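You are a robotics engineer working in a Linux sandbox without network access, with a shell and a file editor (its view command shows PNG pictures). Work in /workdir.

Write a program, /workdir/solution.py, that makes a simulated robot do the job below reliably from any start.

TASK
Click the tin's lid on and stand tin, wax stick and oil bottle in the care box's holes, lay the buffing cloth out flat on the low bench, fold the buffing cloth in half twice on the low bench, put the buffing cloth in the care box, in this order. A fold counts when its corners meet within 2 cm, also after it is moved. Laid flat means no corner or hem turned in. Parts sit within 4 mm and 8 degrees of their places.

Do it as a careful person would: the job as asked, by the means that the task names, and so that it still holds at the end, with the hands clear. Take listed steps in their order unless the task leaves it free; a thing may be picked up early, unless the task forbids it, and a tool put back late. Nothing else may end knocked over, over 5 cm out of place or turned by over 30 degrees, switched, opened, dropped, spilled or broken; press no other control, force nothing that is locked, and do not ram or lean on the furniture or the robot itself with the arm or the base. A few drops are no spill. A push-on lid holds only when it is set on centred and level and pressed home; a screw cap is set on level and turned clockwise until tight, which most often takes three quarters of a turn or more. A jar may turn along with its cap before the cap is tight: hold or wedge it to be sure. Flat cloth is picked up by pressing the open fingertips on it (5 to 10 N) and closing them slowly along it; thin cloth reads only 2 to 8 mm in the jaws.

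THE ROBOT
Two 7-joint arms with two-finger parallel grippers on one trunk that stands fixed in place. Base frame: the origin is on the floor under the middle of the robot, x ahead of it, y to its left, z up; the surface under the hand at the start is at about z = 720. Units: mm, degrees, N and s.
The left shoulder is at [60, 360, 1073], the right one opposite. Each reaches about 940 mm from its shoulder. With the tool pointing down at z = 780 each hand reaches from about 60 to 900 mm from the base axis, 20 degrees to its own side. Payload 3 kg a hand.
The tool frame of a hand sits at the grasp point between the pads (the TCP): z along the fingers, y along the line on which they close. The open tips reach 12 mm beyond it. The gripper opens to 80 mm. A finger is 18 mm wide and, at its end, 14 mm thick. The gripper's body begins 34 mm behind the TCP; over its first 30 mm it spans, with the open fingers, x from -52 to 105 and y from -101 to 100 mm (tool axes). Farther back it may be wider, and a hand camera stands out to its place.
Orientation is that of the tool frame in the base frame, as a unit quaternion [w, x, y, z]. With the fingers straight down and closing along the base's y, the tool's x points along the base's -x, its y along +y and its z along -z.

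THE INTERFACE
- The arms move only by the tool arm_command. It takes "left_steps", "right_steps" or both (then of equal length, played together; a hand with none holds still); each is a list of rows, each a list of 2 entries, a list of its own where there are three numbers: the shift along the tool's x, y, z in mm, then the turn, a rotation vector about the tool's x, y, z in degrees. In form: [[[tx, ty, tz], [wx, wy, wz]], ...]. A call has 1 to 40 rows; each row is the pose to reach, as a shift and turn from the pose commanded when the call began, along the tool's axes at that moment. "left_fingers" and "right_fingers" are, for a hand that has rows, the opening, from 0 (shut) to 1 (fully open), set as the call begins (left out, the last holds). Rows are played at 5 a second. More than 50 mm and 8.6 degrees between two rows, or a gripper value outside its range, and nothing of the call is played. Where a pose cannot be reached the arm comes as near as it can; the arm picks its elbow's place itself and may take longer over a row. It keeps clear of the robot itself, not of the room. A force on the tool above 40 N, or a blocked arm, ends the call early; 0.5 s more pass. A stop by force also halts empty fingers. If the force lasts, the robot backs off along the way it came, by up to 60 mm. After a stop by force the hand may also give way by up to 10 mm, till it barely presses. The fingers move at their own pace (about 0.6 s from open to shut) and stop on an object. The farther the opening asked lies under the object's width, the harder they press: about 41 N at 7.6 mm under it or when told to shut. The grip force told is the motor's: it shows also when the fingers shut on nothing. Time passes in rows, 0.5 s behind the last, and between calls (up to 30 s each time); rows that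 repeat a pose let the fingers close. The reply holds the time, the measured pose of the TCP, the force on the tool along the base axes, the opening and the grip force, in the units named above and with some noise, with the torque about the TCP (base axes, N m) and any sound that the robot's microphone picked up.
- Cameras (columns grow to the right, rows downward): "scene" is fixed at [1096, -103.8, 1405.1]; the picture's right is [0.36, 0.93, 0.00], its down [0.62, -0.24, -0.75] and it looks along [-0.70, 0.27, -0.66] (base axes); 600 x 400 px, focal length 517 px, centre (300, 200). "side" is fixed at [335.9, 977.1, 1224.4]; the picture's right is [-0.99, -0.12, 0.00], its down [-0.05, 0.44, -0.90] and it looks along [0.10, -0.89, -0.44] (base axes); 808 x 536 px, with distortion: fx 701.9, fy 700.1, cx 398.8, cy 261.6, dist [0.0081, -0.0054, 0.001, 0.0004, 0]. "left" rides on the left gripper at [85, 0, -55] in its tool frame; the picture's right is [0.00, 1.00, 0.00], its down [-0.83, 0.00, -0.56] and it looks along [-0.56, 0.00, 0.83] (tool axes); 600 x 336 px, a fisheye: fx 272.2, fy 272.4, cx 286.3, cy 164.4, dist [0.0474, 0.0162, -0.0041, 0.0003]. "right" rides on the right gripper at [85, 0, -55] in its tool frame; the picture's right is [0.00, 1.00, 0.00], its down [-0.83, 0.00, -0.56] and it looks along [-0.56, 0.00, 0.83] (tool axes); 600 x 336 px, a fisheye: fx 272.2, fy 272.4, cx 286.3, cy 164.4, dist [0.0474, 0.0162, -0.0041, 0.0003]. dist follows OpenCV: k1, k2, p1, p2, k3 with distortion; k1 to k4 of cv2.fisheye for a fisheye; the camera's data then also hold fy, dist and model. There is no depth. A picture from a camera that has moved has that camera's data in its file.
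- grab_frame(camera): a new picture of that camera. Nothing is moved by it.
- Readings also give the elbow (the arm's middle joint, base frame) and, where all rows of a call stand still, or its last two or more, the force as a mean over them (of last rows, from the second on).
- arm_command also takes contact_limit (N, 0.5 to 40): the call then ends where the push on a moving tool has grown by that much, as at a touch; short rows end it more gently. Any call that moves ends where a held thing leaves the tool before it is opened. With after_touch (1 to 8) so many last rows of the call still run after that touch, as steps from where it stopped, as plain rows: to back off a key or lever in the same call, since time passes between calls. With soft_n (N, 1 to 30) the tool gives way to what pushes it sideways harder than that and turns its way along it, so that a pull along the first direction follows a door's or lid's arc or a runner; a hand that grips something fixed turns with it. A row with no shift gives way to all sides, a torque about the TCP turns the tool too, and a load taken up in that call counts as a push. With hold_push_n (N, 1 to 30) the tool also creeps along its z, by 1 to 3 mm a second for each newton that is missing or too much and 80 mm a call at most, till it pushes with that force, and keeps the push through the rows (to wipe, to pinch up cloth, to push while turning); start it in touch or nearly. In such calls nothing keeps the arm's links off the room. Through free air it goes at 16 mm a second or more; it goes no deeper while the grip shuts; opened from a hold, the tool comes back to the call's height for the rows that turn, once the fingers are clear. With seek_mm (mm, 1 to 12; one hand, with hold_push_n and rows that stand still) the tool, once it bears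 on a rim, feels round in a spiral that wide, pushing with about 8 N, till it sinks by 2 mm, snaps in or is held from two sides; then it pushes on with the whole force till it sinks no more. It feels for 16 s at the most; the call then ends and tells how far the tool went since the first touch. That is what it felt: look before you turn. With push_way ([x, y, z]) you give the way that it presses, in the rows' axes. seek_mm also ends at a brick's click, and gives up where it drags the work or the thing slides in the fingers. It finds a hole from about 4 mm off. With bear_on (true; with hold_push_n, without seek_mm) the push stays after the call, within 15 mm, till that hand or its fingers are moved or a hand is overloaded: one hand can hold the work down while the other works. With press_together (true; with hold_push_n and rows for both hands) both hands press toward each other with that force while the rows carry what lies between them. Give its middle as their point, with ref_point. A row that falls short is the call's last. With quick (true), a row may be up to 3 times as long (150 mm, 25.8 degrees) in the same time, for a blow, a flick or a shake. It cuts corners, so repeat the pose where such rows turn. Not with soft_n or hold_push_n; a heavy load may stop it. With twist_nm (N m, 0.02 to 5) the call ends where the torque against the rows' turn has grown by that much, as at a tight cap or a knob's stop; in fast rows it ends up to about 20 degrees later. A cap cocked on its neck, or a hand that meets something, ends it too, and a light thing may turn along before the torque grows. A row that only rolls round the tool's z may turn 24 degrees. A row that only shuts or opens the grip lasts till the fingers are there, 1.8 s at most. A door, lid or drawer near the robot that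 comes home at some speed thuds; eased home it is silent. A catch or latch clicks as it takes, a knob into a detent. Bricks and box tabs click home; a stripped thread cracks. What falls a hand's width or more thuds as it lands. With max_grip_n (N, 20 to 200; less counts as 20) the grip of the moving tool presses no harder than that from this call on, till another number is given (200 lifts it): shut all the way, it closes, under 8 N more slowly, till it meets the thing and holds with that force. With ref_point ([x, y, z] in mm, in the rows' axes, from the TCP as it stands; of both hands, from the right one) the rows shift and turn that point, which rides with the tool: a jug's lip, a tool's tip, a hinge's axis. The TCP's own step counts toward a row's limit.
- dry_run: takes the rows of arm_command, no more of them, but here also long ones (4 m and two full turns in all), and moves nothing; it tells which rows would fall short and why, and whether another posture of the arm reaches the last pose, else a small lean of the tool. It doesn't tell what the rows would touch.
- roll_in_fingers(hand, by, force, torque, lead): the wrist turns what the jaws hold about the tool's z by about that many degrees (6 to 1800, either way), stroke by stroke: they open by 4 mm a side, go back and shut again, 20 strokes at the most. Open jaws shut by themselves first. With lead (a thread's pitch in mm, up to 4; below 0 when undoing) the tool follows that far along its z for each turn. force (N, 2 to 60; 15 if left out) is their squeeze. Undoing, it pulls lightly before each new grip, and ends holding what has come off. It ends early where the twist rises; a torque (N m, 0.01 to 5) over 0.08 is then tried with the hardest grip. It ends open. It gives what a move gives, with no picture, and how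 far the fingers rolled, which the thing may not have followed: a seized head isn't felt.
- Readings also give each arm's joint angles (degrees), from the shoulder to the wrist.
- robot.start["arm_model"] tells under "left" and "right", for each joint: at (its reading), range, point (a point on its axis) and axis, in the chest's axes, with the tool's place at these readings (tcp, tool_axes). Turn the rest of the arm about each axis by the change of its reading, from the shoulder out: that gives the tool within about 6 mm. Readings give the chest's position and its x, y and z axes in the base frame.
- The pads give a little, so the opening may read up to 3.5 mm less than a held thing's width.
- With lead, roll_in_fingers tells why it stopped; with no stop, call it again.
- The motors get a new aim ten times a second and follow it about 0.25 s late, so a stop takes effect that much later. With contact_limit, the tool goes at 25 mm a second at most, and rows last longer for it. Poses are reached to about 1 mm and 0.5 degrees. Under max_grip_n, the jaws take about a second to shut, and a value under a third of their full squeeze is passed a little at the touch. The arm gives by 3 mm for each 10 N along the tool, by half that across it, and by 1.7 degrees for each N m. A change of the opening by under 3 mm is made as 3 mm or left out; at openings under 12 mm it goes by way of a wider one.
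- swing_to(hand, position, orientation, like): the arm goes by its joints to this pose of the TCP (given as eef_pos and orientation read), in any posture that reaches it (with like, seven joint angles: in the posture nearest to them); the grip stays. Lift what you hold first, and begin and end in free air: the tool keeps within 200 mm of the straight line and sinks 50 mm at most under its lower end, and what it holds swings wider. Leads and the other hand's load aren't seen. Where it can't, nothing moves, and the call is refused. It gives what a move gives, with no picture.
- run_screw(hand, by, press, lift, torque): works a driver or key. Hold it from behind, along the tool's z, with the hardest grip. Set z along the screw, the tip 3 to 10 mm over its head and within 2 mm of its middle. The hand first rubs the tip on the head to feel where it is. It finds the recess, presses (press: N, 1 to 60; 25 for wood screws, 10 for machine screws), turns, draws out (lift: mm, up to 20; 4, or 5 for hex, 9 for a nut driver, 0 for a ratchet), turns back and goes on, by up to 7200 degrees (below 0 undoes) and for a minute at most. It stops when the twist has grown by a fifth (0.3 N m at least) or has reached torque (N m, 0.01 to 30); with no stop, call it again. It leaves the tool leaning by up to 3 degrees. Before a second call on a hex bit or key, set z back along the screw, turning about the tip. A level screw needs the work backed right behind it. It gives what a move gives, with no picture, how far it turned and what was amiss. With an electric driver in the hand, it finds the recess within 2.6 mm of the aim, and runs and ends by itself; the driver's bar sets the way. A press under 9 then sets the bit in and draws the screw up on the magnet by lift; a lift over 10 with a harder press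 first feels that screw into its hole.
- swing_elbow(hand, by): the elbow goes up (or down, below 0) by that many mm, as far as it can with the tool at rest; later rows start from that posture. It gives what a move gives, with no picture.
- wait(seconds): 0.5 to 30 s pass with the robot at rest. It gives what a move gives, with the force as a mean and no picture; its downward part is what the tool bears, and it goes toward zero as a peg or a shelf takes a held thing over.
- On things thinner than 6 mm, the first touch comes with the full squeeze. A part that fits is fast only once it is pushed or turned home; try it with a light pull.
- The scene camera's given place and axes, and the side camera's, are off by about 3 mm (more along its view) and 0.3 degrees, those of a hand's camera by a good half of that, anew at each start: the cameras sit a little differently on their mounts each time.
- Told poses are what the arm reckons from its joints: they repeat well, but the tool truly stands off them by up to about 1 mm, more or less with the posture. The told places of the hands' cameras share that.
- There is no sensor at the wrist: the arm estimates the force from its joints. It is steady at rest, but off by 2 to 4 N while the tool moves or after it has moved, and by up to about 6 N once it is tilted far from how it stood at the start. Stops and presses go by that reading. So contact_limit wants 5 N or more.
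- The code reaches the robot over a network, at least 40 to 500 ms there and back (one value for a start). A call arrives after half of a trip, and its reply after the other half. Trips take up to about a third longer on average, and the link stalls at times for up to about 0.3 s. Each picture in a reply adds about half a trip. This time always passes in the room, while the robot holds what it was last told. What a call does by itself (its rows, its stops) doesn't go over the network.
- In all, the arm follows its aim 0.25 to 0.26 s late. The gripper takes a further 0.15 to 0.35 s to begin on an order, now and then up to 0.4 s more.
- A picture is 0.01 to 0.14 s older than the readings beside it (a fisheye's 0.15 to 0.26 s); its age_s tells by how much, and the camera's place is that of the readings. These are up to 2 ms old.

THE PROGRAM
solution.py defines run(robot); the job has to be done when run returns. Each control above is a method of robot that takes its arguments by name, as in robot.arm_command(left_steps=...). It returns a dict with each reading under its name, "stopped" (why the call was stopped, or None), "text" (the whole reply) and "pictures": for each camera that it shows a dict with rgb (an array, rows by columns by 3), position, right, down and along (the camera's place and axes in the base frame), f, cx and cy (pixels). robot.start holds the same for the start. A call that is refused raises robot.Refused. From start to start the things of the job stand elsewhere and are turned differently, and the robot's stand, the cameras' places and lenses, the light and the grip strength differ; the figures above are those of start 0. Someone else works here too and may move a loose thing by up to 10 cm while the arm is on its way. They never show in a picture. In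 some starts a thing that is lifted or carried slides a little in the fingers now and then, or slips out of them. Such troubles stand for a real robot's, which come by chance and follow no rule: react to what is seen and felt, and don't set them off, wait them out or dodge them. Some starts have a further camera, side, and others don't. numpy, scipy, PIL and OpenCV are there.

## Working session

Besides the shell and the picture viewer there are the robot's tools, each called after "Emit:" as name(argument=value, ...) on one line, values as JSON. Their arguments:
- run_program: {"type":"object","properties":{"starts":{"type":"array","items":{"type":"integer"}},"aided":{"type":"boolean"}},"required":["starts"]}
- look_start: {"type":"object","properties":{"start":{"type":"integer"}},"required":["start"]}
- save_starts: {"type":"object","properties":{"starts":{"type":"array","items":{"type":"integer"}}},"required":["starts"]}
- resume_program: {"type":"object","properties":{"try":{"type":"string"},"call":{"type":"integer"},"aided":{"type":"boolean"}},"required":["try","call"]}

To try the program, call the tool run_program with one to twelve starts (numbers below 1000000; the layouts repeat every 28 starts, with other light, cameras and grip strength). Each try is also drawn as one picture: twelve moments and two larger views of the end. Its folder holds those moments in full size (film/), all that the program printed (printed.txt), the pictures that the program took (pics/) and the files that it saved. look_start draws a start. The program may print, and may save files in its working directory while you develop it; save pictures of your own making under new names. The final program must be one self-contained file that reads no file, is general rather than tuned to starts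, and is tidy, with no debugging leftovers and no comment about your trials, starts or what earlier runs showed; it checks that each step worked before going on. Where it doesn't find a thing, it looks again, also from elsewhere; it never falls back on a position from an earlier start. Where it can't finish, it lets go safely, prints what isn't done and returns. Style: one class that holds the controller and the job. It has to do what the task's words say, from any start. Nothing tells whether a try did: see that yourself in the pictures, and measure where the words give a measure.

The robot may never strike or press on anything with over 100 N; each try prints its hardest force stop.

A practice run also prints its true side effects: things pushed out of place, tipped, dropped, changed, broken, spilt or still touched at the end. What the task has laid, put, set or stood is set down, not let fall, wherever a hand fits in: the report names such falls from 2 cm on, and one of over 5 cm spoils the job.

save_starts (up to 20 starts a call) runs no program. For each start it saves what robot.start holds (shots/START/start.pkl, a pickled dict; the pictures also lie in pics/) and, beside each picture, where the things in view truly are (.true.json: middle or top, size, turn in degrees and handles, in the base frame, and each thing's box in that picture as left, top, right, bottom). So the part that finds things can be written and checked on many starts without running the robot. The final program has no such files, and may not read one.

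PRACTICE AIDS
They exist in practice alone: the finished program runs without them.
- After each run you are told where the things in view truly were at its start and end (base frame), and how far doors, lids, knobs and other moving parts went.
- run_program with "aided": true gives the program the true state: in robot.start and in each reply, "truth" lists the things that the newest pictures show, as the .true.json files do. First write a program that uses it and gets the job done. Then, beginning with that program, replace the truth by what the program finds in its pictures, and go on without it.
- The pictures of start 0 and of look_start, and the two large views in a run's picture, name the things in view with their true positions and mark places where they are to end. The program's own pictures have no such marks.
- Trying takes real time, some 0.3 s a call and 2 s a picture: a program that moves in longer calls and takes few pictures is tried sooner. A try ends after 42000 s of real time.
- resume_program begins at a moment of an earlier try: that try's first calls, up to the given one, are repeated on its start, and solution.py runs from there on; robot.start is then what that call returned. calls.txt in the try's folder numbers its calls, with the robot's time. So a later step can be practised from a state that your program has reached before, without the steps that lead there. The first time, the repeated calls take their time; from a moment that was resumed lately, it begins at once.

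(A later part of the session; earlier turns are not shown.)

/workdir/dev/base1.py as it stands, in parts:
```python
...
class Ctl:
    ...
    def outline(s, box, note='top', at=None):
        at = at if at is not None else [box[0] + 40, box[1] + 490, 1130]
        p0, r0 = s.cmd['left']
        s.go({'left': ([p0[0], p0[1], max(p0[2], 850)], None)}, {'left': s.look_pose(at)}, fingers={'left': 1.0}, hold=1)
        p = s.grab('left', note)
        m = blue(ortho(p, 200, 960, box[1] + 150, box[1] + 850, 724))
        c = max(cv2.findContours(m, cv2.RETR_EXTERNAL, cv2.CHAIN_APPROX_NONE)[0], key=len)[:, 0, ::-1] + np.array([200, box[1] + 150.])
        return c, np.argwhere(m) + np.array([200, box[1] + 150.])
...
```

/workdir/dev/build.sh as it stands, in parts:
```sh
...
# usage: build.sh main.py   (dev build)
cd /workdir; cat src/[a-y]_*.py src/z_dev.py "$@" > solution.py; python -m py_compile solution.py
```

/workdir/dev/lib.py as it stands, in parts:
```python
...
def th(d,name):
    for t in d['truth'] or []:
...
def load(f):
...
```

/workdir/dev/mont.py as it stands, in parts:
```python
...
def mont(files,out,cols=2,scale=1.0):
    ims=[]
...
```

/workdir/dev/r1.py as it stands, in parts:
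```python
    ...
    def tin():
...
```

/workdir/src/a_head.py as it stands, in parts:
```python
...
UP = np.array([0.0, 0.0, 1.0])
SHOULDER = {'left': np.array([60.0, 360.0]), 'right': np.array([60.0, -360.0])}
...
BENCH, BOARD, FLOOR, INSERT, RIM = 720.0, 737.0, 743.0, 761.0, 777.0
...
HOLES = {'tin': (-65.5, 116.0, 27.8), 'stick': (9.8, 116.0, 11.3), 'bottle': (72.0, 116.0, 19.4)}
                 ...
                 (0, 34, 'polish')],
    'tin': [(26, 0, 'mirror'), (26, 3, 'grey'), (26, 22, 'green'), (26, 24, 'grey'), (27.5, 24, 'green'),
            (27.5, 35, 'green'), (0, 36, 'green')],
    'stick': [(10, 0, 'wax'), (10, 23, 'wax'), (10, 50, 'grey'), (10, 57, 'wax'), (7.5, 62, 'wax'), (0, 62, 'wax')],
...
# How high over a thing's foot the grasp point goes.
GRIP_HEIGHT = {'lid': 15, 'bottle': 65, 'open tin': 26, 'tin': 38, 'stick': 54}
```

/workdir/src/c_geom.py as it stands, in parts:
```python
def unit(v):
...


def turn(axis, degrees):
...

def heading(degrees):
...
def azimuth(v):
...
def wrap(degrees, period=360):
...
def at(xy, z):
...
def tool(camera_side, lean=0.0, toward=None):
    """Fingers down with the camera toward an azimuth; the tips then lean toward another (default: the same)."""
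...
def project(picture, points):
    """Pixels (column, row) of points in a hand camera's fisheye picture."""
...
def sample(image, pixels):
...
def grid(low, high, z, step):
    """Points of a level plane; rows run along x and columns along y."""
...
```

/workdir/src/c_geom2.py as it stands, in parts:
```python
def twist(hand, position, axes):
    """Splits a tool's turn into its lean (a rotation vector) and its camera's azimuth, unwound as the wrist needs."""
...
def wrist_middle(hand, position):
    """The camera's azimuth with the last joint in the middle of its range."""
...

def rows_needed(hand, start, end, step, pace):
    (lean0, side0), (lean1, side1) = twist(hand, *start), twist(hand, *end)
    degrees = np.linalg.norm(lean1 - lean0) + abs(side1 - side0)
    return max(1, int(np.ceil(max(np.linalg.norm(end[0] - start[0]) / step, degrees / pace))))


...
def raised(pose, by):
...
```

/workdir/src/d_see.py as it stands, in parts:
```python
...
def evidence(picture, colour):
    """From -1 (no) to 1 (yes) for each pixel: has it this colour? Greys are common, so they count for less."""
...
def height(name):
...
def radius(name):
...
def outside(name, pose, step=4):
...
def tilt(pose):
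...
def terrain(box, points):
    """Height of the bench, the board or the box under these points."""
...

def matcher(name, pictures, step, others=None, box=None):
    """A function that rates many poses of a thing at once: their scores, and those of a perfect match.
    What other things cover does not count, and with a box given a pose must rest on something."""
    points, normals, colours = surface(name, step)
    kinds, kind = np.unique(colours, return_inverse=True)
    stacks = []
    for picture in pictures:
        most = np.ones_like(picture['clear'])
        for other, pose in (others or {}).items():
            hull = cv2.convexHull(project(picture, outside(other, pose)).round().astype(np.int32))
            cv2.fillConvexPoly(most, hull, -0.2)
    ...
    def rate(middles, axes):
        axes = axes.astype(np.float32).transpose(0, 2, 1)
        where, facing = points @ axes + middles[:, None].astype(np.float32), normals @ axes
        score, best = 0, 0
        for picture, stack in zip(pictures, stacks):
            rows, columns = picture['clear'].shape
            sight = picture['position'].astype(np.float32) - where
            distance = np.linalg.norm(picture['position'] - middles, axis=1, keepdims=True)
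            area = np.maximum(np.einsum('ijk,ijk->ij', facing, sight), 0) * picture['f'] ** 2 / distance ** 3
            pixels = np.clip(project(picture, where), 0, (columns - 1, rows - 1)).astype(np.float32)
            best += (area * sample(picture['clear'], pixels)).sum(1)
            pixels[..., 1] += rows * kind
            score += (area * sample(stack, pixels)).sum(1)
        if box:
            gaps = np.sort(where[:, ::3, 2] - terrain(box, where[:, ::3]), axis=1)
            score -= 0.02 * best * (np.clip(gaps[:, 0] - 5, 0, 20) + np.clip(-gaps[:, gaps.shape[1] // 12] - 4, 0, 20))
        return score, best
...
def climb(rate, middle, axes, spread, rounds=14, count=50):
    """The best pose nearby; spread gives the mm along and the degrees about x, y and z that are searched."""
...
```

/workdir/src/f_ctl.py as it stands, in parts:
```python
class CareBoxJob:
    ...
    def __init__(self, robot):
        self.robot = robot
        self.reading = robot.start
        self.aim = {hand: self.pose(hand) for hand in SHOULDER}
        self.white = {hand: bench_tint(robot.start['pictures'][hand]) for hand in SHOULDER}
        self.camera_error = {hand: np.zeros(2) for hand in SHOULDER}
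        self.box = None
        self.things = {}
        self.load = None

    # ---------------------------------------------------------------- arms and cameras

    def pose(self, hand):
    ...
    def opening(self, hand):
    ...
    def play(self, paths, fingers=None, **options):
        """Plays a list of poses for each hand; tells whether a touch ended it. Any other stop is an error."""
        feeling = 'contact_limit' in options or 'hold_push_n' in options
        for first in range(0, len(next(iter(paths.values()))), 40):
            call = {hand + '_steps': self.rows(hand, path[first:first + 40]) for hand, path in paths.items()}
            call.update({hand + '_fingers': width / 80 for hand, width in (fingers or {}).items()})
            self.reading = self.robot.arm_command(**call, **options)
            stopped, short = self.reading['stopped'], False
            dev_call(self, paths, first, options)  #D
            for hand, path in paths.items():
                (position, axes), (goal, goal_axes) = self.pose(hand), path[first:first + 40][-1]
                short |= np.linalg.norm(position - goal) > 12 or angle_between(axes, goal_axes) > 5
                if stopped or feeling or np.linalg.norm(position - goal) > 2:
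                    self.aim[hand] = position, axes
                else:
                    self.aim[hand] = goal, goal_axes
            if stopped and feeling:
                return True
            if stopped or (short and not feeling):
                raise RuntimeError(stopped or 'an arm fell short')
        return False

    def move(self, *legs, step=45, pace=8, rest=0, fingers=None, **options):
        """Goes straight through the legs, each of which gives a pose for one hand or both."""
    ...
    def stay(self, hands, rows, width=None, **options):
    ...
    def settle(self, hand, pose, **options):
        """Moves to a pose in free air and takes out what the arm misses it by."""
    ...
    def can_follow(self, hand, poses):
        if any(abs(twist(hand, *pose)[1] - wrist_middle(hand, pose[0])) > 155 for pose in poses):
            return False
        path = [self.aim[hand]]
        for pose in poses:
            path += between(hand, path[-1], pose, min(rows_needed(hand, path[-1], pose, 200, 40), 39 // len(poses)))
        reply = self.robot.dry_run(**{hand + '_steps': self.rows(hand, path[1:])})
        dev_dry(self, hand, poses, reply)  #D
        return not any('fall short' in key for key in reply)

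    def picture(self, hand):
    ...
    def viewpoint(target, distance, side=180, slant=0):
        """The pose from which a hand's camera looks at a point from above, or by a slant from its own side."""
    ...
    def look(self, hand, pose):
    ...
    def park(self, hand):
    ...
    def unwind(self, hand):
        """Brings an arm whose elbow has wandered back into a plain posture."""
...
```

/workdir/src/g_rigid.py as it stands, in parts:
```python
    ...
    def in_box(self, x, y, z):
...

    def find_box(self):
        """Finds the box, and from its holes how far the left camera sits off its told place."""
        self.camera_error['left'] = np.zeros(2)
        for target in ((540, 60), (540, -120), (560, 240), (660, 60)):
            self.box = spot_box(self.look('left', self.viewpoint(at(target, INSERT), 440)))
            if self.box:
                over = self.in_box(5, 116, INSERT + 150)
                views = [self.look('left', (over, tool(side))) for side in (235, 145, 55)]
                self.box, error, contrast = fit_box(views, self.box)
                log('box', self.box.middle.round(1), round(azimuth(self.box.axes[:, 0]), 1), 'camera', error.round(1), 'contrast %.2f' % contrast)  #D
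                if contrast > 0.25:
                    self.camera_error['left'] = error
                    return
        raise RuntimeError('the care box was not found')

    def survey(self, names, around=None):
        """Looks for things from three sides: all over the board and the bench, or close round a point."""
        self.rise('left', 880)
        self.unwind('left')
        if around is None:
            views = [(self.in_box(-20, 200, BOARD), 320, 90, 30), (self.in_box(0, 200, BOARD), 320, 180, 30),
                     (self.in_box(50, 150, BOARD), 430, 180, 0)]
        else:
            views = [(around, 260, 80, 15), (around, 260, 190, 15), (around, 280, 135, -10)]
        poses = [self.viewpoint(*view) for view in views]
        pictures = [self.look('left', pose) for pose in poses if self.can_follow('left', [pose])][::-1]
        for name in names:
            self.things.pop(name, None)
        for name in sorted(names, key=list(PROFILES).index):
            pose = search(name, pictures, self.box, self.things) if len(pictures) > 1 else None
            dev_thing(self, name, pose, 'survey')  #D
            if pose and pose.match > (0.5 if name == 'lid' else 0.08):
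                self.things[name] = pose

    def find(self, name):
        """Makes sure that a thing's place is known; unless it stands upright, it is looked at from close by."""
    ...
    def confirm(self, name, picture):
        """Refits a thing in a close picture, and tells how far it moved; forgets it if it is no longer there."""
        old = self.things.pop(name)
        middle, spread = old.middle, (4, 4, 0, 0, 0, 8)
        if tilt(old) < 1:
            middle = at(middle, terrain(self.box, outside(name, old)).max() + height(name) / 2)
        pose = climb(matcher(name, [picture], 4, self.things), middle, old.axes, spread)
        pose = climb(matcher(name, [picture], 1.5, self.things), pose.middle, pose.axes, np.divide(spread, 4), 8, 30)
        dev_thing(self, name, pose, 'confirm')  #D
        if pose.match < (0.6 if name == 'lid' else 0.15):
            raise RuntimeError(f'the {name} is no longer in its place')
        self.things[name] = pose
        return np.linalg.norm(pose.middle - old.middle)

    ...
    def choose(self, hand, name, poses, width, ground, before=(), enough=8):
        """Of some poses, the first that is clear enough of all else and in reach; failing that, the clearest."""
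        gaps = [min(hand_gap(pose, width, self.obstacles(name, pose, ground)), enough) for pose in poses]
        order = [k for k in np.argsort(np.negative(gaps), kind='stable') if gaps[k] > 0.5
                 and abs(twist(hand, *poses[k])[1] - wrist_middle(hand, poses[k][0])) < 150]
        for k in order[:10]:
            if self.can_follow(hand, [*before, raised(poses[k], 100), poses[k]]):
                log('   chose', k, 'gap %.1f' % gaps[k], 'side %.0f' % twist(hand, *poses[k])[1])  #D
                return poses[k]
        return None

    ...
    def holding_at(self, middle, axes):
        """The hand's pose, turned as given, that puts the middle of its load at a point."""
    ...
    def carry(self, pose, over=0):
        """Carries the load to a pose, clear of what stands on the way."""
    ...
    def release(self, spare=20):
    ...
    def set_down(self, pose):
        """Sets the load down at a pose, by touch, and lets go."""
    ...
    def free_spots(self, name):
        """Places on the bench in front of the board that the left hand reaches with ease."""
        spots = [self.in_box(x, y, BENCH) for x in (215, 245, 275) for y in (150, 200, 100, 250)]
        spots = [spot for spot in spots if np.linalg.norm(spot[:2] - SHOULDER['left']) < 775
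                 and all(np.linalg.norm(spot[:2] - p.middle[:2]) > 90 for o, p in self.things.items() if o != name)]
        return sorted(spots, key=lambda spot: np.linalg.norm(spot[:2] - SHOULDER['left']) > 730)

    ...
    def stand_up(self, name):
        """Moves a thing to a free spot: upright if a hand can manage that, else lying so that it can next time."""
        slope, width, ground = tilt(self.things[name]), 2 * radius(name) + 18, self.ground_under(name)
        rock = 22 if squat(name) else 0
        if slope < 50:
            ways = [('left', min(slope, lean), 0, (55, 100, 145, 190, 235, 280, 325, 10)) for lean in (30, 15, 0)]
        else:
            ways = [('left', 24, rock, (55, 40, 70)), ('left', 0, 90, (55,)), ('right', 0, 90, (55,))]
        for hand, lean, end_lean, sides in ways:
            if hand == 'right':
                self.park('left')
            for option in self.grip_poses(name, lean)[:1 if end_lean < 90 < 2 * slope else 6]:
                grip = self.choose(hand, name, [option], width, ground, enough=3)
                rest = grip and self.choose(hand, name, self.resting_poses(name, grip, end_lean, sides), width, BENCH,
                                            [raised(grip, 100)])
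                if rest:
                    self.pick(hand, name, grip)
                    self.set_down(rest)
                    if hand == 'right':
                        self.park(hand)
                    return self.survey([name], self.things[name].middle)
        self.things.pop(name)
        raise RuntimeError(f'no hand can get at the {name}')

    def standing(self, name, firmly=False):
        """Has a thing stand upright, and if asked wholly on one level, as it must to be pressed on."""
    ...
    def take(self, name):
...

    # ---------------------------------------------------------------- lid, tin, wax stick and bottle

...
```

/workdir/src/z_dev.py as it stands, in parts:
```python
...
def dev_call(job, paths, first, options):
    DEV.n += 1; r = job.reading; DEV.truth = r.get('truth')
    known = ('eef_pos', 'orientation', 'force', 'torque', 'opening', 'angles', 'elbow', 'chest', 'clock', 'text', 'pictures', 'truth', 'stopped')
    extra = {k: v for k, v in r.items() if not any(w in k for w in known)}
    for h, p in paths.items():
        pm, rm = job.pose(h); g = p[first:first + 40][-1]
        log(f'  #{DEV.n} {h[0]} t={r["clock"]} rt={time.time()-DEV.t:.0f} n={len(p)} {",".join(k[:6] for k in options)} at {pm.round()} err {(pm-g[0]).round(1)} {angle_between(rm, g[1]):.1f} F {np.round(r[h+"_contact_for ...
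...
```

```bash
cd /workdir && python - <<'E'
import re
def sub(f,a,b,n=1):
    s=open(f).read(); assert s.count(a)>=1,(f,a); open(f,'w').write(s.replace(a,b) if n==0 else s.replace(a,b,n))
sub('src/a_head.py',"""(26, 24, 'grey'), (27.5, 24, 'green'),
            (27.5, 35, 'green'), (0, 36, 'green')],""","""(26, 26, 'grey'), (27.5, 26, 'green'),
            (27.5, 37, 'green'), (0, 38, 'green')],""")
sub('src/a_head.py',"'tin': 38, 'stick': 54}","'tin': 41, 'stick': 54}\n\n# Side of the square cloth.\nCLOTH = 350.0")
sub('src/c_geom2.py','''def rows_needed(''','''def extension(hand, pose):
    """How far the wrist stands from the shoulder; the arm works well from about 205 to 710 mm."""
    back = pose[0] - 207 * pose[1][:, 2] - at(SHOULDER[hand], 1073)
    along = back @ pose[1][:, 2]
    return np.hypot(along, np.linalg.norm(back - along * pose[1][:, 2]) - 88)


def at_ease(hand, pose):
    return 205 < extension(hand, pose) < 712 and abs(twist(hand, *pose)[1] - wrist_middle(hand, pose[0])) < 150


def rows_needed(''')
sub('src/d_see.py','def matcher(name, pictures, step, others=None, box=None):','def matcher(name, pictures, step, others=None, box=None, above=0):')
sub('src/d_see.py','''    What other things cover does not count, and with a box given a pose must rest on something."""''','''    What other things cover, or what is not above a height, does not count. With a box given, a pose must rest."""''')
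sub('src/d_see.py',"        score, best = 0, 0\n","        facing *= where[..., 2:] > above\n        score, best = 0, 0\n")
sub('src/f_ctl.py',"        self.load = None\n","        self.load = None\n        self.sounds = ''\n        self.lid_on = False\n")
sub('src/f_ctl.py',"            stopped, short = self.reading['stopped'], False\n","            self.sounds += str(self.reading.get('heard') or '')\n            stopped, short = self.reading['stopped'], False\n")
sub('src/f_ctl.py',"if any(abs(twist(hand, *pose)[1] - wrist_middle(hand, pose[0])) > 155 for pose in poses):","if not all(at_ease(hand, pose) for pose in poses):")
sub('src/f_ctl.py',"> 45:","> 40:")
sub('src/z_dev.py',"'truth', 'stopped')","'truth', 'stopped', 'joints allow')")
g='src/g_rigid.py'
sub(g,"""            views = [(around, 260, 80, 15), (around, 260, 190, 15), (around, 280, 135, -10)]
        poses = [self.viewpoint(*view) for view in views]
        pictures = [self.look('left', pose) for pose in poses if self.can_follow('left', [pose])][::-1]
""","""            views = [(around, 260, 80, 15), (around, 260, 190, 15), (around, 280, 135, -10),
                     (around, 300, 180, 35), (around, 300, 120, 35)]
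        poses = [pose for pose in (self.viewpoint(*view) for view in views) if at_ease('left', pose)][:3]
        pictures = [self.look('left', pose) for pose in poses if self.can_follow('left', [pose])][::-1]
""")
sub(g,"""        middle, spread = old.middle, (4, 4, 0, 0, 0, 8)
        if tilt(old) < 1:
            middle = at(middle, terrain(self.box, outside(name, old)).max() + height(name) / 2)
        pose = climb(matcher(name, [picture], 4, self.things), middle, old.axes, spread)
        pose = climb(matcher(name, [picture], 1.5, self.things), pose.middle, pose.axes, np.divide(spread, 4), 8, 30)
""","""        middle, spread = old.middle, np.array([4, 4, 0, 0, 0, 8])
        if tilt(old) < 1:
            middle = at(middle, terrain(self.box, outside(name, old)).max() + height(name) / 2)
        above = RIM - 4 if self.in_hole(name, old) else 0
        pose = climb(matcher(name, [picture], 4, self.things, above=above), middle, old.axes, spread)
        pose = climb(matcher(name, [picture], 1.5, self.things, above=above), pose.middle, pose.axes, spread / 4, 8, 30)
""")
sub(g,"""    def find_box(self):""","""    def seat(self, name):
        return self.in_box(*HOLES[name][:2], FLOOR + height(name) / 2)

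    def in_hole(self, name, pose):
        return name in HOLES and tilt(pose) < 1 and np.linalg.norm(pose.middle - self.seat(name)) < 5

    def find_box(self):""")
sub(g,"""        order = [k for k in np.argsort(np.negative(gaps), kind='stable') if gaps[k] > 0.5
                 and abs(twist(hand, *poses[k])[1] - wrist_middle(hand, poses[k][0])) < 150]
""","""        order = [k for k in np.argsort(np.negative(gaps), kind='stable') if gaps[k] > 0.5 and at_ease(hand, poses[k])]
""")
sub(g,"for y in (150, 200, 100, 250)]","for y in (150, 200, 100, 50, 0, -50)]")
sub(g,"""            ways = [('left', min(slope, lean), 0, (55, 100, 145, 190, 235, 280, 325, 10)) for lean in (30, 15, 0)]
""","""            ways = [(hand, min(slope, lean), 0, range(55, 415, 45)) for hand in SHOULDER for lean in (30, 15, 0)]
""")
sub(g,"""        for hand, lean, end_lean, sides in ways:
            if hand == 'right':
                self.park('left')
""","""        self.unwind('left')
        for hand, lean, end_lean, sides in ways:
            if hand == 'right':
                self.park('left')
""")
s=open(g).read()
s=s[:s.index("    # ---------------------------------------------------------------- lid, tin")]
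s+='''    def put_aside(self):
        """Sets the load down on a free spot, turned as it is."""
        hand, name = self.load.hand, self.load.name
        axes = self.aim[hand][1]
        lowest = outside(name, SimpleNamespace(middle=0, axes=axes @ self.load.axes))[:, 2].min()
        poses = [self.holding_at(at(spot, BENCH - lowest), axes) for spot in self.free_spots(name)]
        pose = self.choose(hand, name, poses, 2 * radius(name) + 18, BENCH)
        if pose is None:
            raise RuntimeError(f'there is no free spot for the {name}')
        self.set_down(pose)

    # ---------------------------------------------------------------- lid, tin, wax stick and bottle

    def over_tin(self, axes):
        """The hand's pose, turned as given, with the lid in it home on the tin."""
        rise = height('tin') - height('open tin') / 2 - height('lid') / 2
        return self.holding_at(self.things['open tin'].middle + rise * UP, axes)

    def press_lid(self, home):
        """Sets the lid on, feels for the rim if it sits high, and presses; tells whether it clicked."""
        self.settle('left', raised(home, 16))
        self.sounds = ''
        self.move({'left': raised(home, -6)}, step=3, contact_limit=6)
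        log('   lid touch', (self.pose('left')[0] - home[0]).round(1))  #D
        if self.pose('left')[0][2] > home[0][2] + 4:
            self.stay(['left'], 3, hold_push_n=10, seek_mm=4)
            log('   lid seek', (self.pose('left')[0] - home[0]).round(1))  #D
        if 'snap' not in self.sounds and self.pose('left')[0][2] < home[0][2] + 4:
            self.stay(['left'], 8, hold_push_n=30)
            if 'snap' not in self.sounds:
                self.move({'left': raised(self.aim['left'], -16)}, step=1, contact_limit=40)
        log('   lid pressed', (self.pose('left')[0] - home[0]).round(1), self.sounds)  #D
        return 'snap' in self.sounds

    def close_tin(self):
        """Clicks the lid on, and is left holding the shut tin by it."""
        self.standing('open tin', firmly=True)
        self.standing('lid')
        self.take('lid')
        side = azimuth(self.aim['left'][1][:, 0])
        sides = sorted(np.arange(45, 300, 15.0), key=lambda s: abs(wrap(s - side)))
        home = self.choose('left', 'open tin', [self.over_tin(tool(s)) for s in sides], 70, BOARD)
        if home is None:
            raise RuntimeError('the lid cannot be brought over the tin')
        for shift in (0, 2.5, -2.5):
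            self.carry(raised(home, 70))
            if self.confirm('open tin', self.picture('left')) > 12:
                raise RuntimeError('the tin has been moved')
            home = self.over_tin(home[1])
            if self.press_lid((home[0] + shift * home[1][:, 0], home[1])):
                position, axes = self.pose('left')
                self.load.name, self.lid_on = 'tin', True
                self.load.middle = (self.things.pop('open tin').middle + 2 * UP - position) @ axes * (1, 0, 1)
                self.load.middle[2] = GRIP_HEIGHT['tin'] - height('tin') / 2
                return
        raise RuntimeError('the lid did not click')

    def stow(self, name):
        """Stands a thing in its hole."""
        if not self.load:
            if self.in_hole(name, self.find(name)):
                return
            self.standing(name)
            self.take(name)
        axes = self.aim['left'][1]
        if name == 'stick':
            spins = wrap(azimuth(self.box.axes[:, 0]) - azimuth((axes @ self.load.axes)[:, 0]) + np.arange(0, 360, 90))
        else:
            spins = np.arange(-180, 180, 6.0)
        poses = [self.holding_at(self.seat(name), turn(UP, spin) @ axes) for spin in sorted(spins, key=abs)]
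        home = self.choose('left', name, poses, self.opening('left') + 7, FLOOR, enough=3)
        if home is None:
            raise RuntimeError(f'the {name} cannot be brought over its hole')
        depth = INSERT - FLOOR
        self.carry(raised(home, depth + 30))
        self.picture('left')  #D
        self.settle('left', raised(home, depth + 6))
        self.move({'left': raised(home, -6)}, step=3, contact_limit=6)
        log('   insert', name, (self.pose('left')[0] - home[0]).round(1))  #D
        if self.pose('left')[0][2] > home[0][2] + 5:
            self.stay(['left'], 3, hold_push_n=8, seek_mm=4)
            log('   seek', name, (self.pose('left')[0] - home[0]).round(1))  #D
        if self.pose('left')[0][2] > home[0][2] + 10:
            raise RuntimeError(f'the {name} did not go into its hole')
        self.things[name] = SimpleNamespace(middle=self.seat(name), axes=self.box.axes)
        self.release(7)
        self.move({'left': raised(home, 70)}, rest=2, fingers={'left': 80})
        self.confirm(name, self.picture('left'))
        if not self.in_hole(name, self.things[name]):
            del self.things[name]
            raise RuntimeError(f'the {name} does not stand in its hole')
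'''
open(g,'w').write(s)
E
cat > src/e_sheet.py <<'E'


def largest_patch(mask):
    """The pixels (column, row) round the largest patch of a mask."""
    mask = cv2.morphologyEx(mask.astype(np.uint8), cv2.MORPH_OPEN, np.ones((3, 3), np.uint8))
    contours = cv2.findContours(mask, cv2.RETR_EXTERNAL, cv2.CHAIN_APPROX_NONE)[0]
    contour = max(contours, key=cv2.contourArea, default=None)
    if contour is None or cv2.contourArea(contour) < 300:
        raise RuntimeError('the cloth is not to be seen')
    return contour[:, 0]


def cloth_outline(pictures, middle, reach, step, z=BENCH + 2):
    """The outline of the cloth on a level plane, within some reach of a point."""
    plane = grid(middle[:2] - reach, middle[:2] + reach, z, step)
    votes = sum(sample(evidence(picture, 'cloth'), project(picture, plane)) for picture in pictures)
    columns, rows = largest_patch(votes > 0).T
    return plane[rows, columns]


def area(outline):
    return cv2.contourArea(outline[:, :2].astype(np.float32))


def corner(outline, toward):
    """The point of an outline that sticks out most toward an azimuth, and whether it is a clean right angle."""
    around = np.roll(outline, -np.argmax(outline @ heading(toward)), 0)
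    tip, hems, offsets = around[0], [], []
    for side in (around, around[::-1]):
        distance = np.linalg.norm(side - tip, axis=1)
        points = side[np.argmax(distance > 10):np.argmax(distance > 55)]
        if len(points) < 5:
            return SimpleNamespace(point=tip, clean=False)
        hem = unit(points[-3:].mean(0) - points[:3].mean(0))
        hems.append(hem)
        offsets.append(abs(np.cross(points - tip, hem)[:, 2]).max())
    log('    corner', tip[:2].round(), 'angle %.0f' % np.degrees(np.arccos(hems[0] @ hems[1])), np.round(offsets, 1))  #D
    return SimpleNamespace(point=tip, clean=abs(hems[0] @ hems[1]) < 0.3 and max(offsets) < 7)


def quad(outline):
    """The four corners of a sheet (near right, near left, far left, far right), and how far its hems stray."""
    yaw = wrap(cv2.minAreaRect(outline[:, :2].astype(np.float32))[2], 90)
    corners = np.array([outline[np.argmax(outline @ heading(yaw + side))] for side in (225, 135, 45, 315)])
    polygon = corners[:, :2].astype(np.float32)
    return corners, max(abs(cv2.pointPolygonTest(polygon, (float(x), float(y)), True)) for x, y, _ in outline[::3])


def sides(corners):
    """Lengths of the near, left, far and right sides."""
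    return np.linalg.norm(np.roll(corners, -1, 0) - corners, axis=1)


def lowest_sight(picture):
    """The line of sight to the lowest tip of the hanging cloth."""
    pixels = largest_patch(evidence(picture, 'cloth') > 0)
    matrix = np.array([[picture['f'], 0, picture['cx']], [0, picture['fy'], picture['cy']], [0, 0, 1]])
    flat = cv2.fisheye.undistortPoints(pixels[None].astype(float), matrix, np.array(picture['dist'], float))[0]
    sights = flat @ np.array([picture['right'], picture['down']]) + picture['along']
    return unit(sights[np.argmin(sights[:, 2] / np.hypot(sights[:, 0], sights[:, 1]))])


def meeting(origins, sights):
    """The point nearest to some lines, and how far it is off them."""
    across = np.eye(3) - np.einsum('ij,ik->ijk', sights, sights)
    point = np.linalg.solve(across.sum(0), np.einsum('ijk,ik->j', across, origins))
    return point, np.linalg.norm(np.einsum('ijk,ik->ij', across, point - origins), axis=1).max()
E
cat > dev/e8.py <<'E'
exec(open('/workdir/dev/lib.py').read())
def log(*a): pass
ims=[]
for s in (0,1,4,5,6,7,10,11,13,14):
    o=[];si=[]
    for k in ('hang','pre'):
        d=load(glob.glob(f'runs/006_start{s}/p*_{k}.pkl')[0]); p=d['pic']; K=np.array(th(d,'buffing cloth')['own_corners']); A=K[K[:,2].argmin()]
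        v=lowest_sight(p); e=A-p['position']; print(s,k,'miss %.1f'%np.linalg.norm(e-v*(e@v)),end=' | ')
        im=p['rgb'][:,:,::-1].copy(); im[evidence(p,'cloth')>0]//=2; im[evidence(p,'cloth')>0,2]+=120
        cv2.circle(im,tuple(int(x) for x in project(p,p['position']+200*v)),3,(0,255,0),-1)
        if k=='hang' or s<5: ims.append(im)
    d=load(glob.glob(f'runs/006_start{s}/p*_flat.pkl')[0]); t=th(d,'buffing cloth'); ol=cloth_outline([d['pic']],np.array(t['centre']),330,2); c,st=quad(ol)
    print('area %.2f true %.2f'%(area(ol)/350**2,t['lies_open']),sides(c).round(),'stray %.0f'%st,[int(corner(ol,a).clean) for a in (225,135,45,315)])
mont(ims[:12],'dev/m.png',4,0.65)
E
python dev/e8.py
```

```text
0 hang miss 7.2 | 0 pre miss 0.4 | area 0.87 true 0.85 [292. 335. 355. 351.] stray 46 [0, 0, 1, 1]
1 hang miss 4.9 | 1 pre miss 3.5 | area 0.38 true 0.39 [138. 244. 180. 297.] stray 57 [0, 0, 0, 1]
4 hang miss 4.3 | 4 pre miss 0.2 | area 0.88 true 0.90 [328. 334. 354. 299.] stray 39 [0, 1, 1, 0]
5 hang miss 1.5 | 5 pre miss 1.1 | area 0.82 true 0.87 [323. 292. 317. 340.] stray 26 [1, 0, 1, 0]
6 hang miss 6.0 | 6 pre miss 3.4 | area 0.86 true 0.89 [350. 315. 290. 321.] stray 39 [0, 1, 1, 0]
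7 hang miss 7.7 | 7 pre miss 3.8 | area 0.28 true 0.32 [ 58. 295.  78. 277.] stray 71 [0, 0, 1, 0]
10 hang miss 16.5 | 10 pre miss 24.3 | area 0.87 true 0.93 [310. 330. 324. 347.] stray 30 [1, 1, 1, 0]
11 hang miss 30.0 | 11 pre miss 10.5 | area 0.77 true 0.79 [311. 347. 275. 311.] stray 40 [0, 1, 1, 0]
13 hang miss 5.2 | 13 pre miss 2.7 | area 0.82 true 0.85 [343. 303. 300. 321.] stray 29 [0, 0, 0, 1]
14 hang miss 12.5 | 14 pre miss 22.1 | area 0.91 true 0.95 [338. 350. 261. 344.] stray 62 [0, 1, 1, 0]
```

View /workdir/dev/m.png

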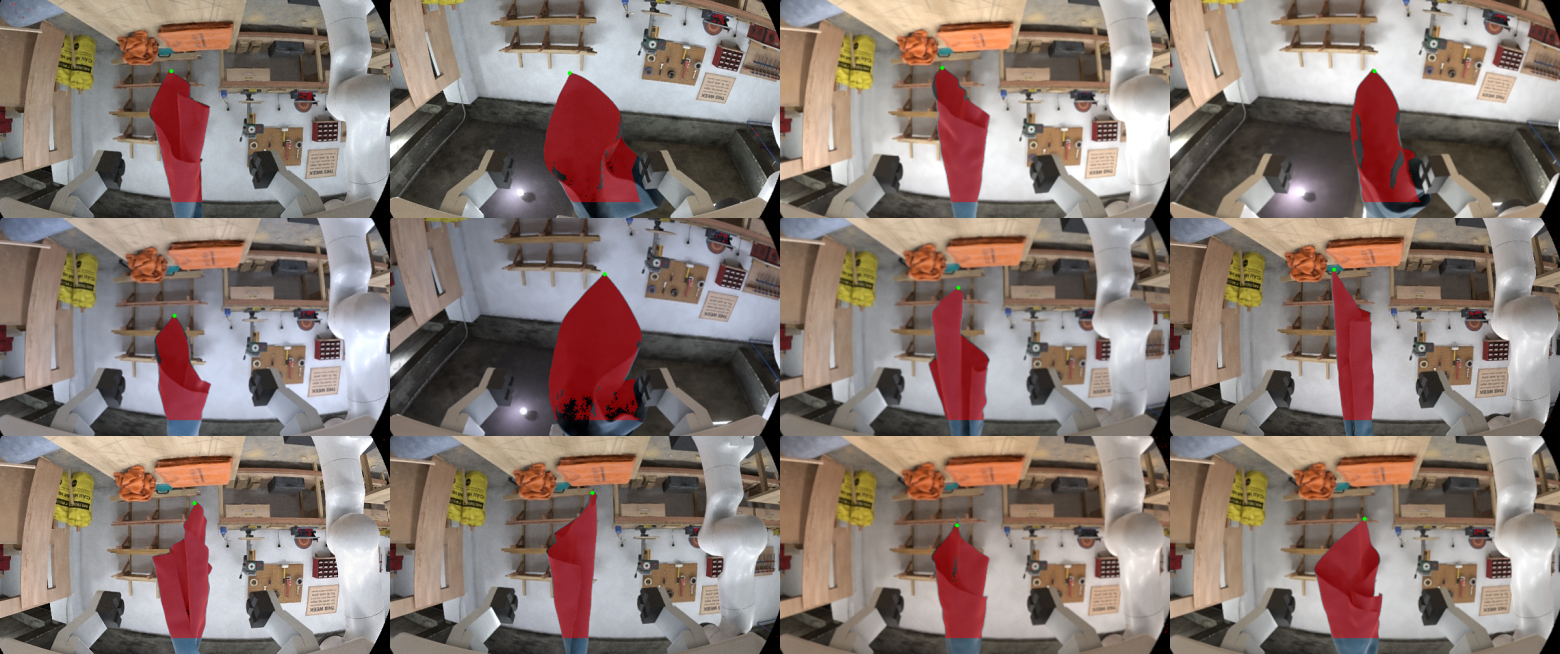

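```bash
cd /workdir && cat > dev/e9.py <<'E'
exec(open('/workdir/dev/lib.py').read())
ims=[]
for s,k in ((10,'hang'),(10,'pre'),(11,'hang'),(11,'pre'),(14,'hang'),(14,'pre'),(1,'pre'),(6,'hang')):
        d=load(glob.glob(f'runs/006_start{s}/p*_{k}.pkl')[0]); p=d['pic']; K=np.array(th(d,'buffing cloth')['own_corners']); A=K[K[:,2].argmin()]
        u=project(p,A); v=project(p,p['position']+200*lowest_sight(p))
        im=cv2.resize(cv2.getRectSubPix(p['rgb'][:,:,::-1].copy(),(120,120),(float(u[0]),float(u[1])+25)),None,fx=3,fy=3)
        m=cv2.resize(cv2.getRectSubPix(evidence(p,'cloth'),(120,120),(float(u[0]),float(u[1])+25)),None,fx=3,fy=3)
        cv2.drawContours(im,cv2.findContours((m>0).astype(np.uint8),cv2.RETR_LIST,1)[0],-1,(0,255,255),1)
        cv2.circle(im,(180,105),3,(0,0,255),-1); cv2.circle(im,tuple(int(x) for x in (v-u)*3+(180,105)),3,(0,255,0),-1); ims.append(im); print(p['age_s'])
mont(ims,'dev/m.png',4,1)
E
python dev/e9.py | tr '\n' ' '
```

```text
0.238 0.218 0.211 0.212 0.222 0.216 0.179 0.226 
```

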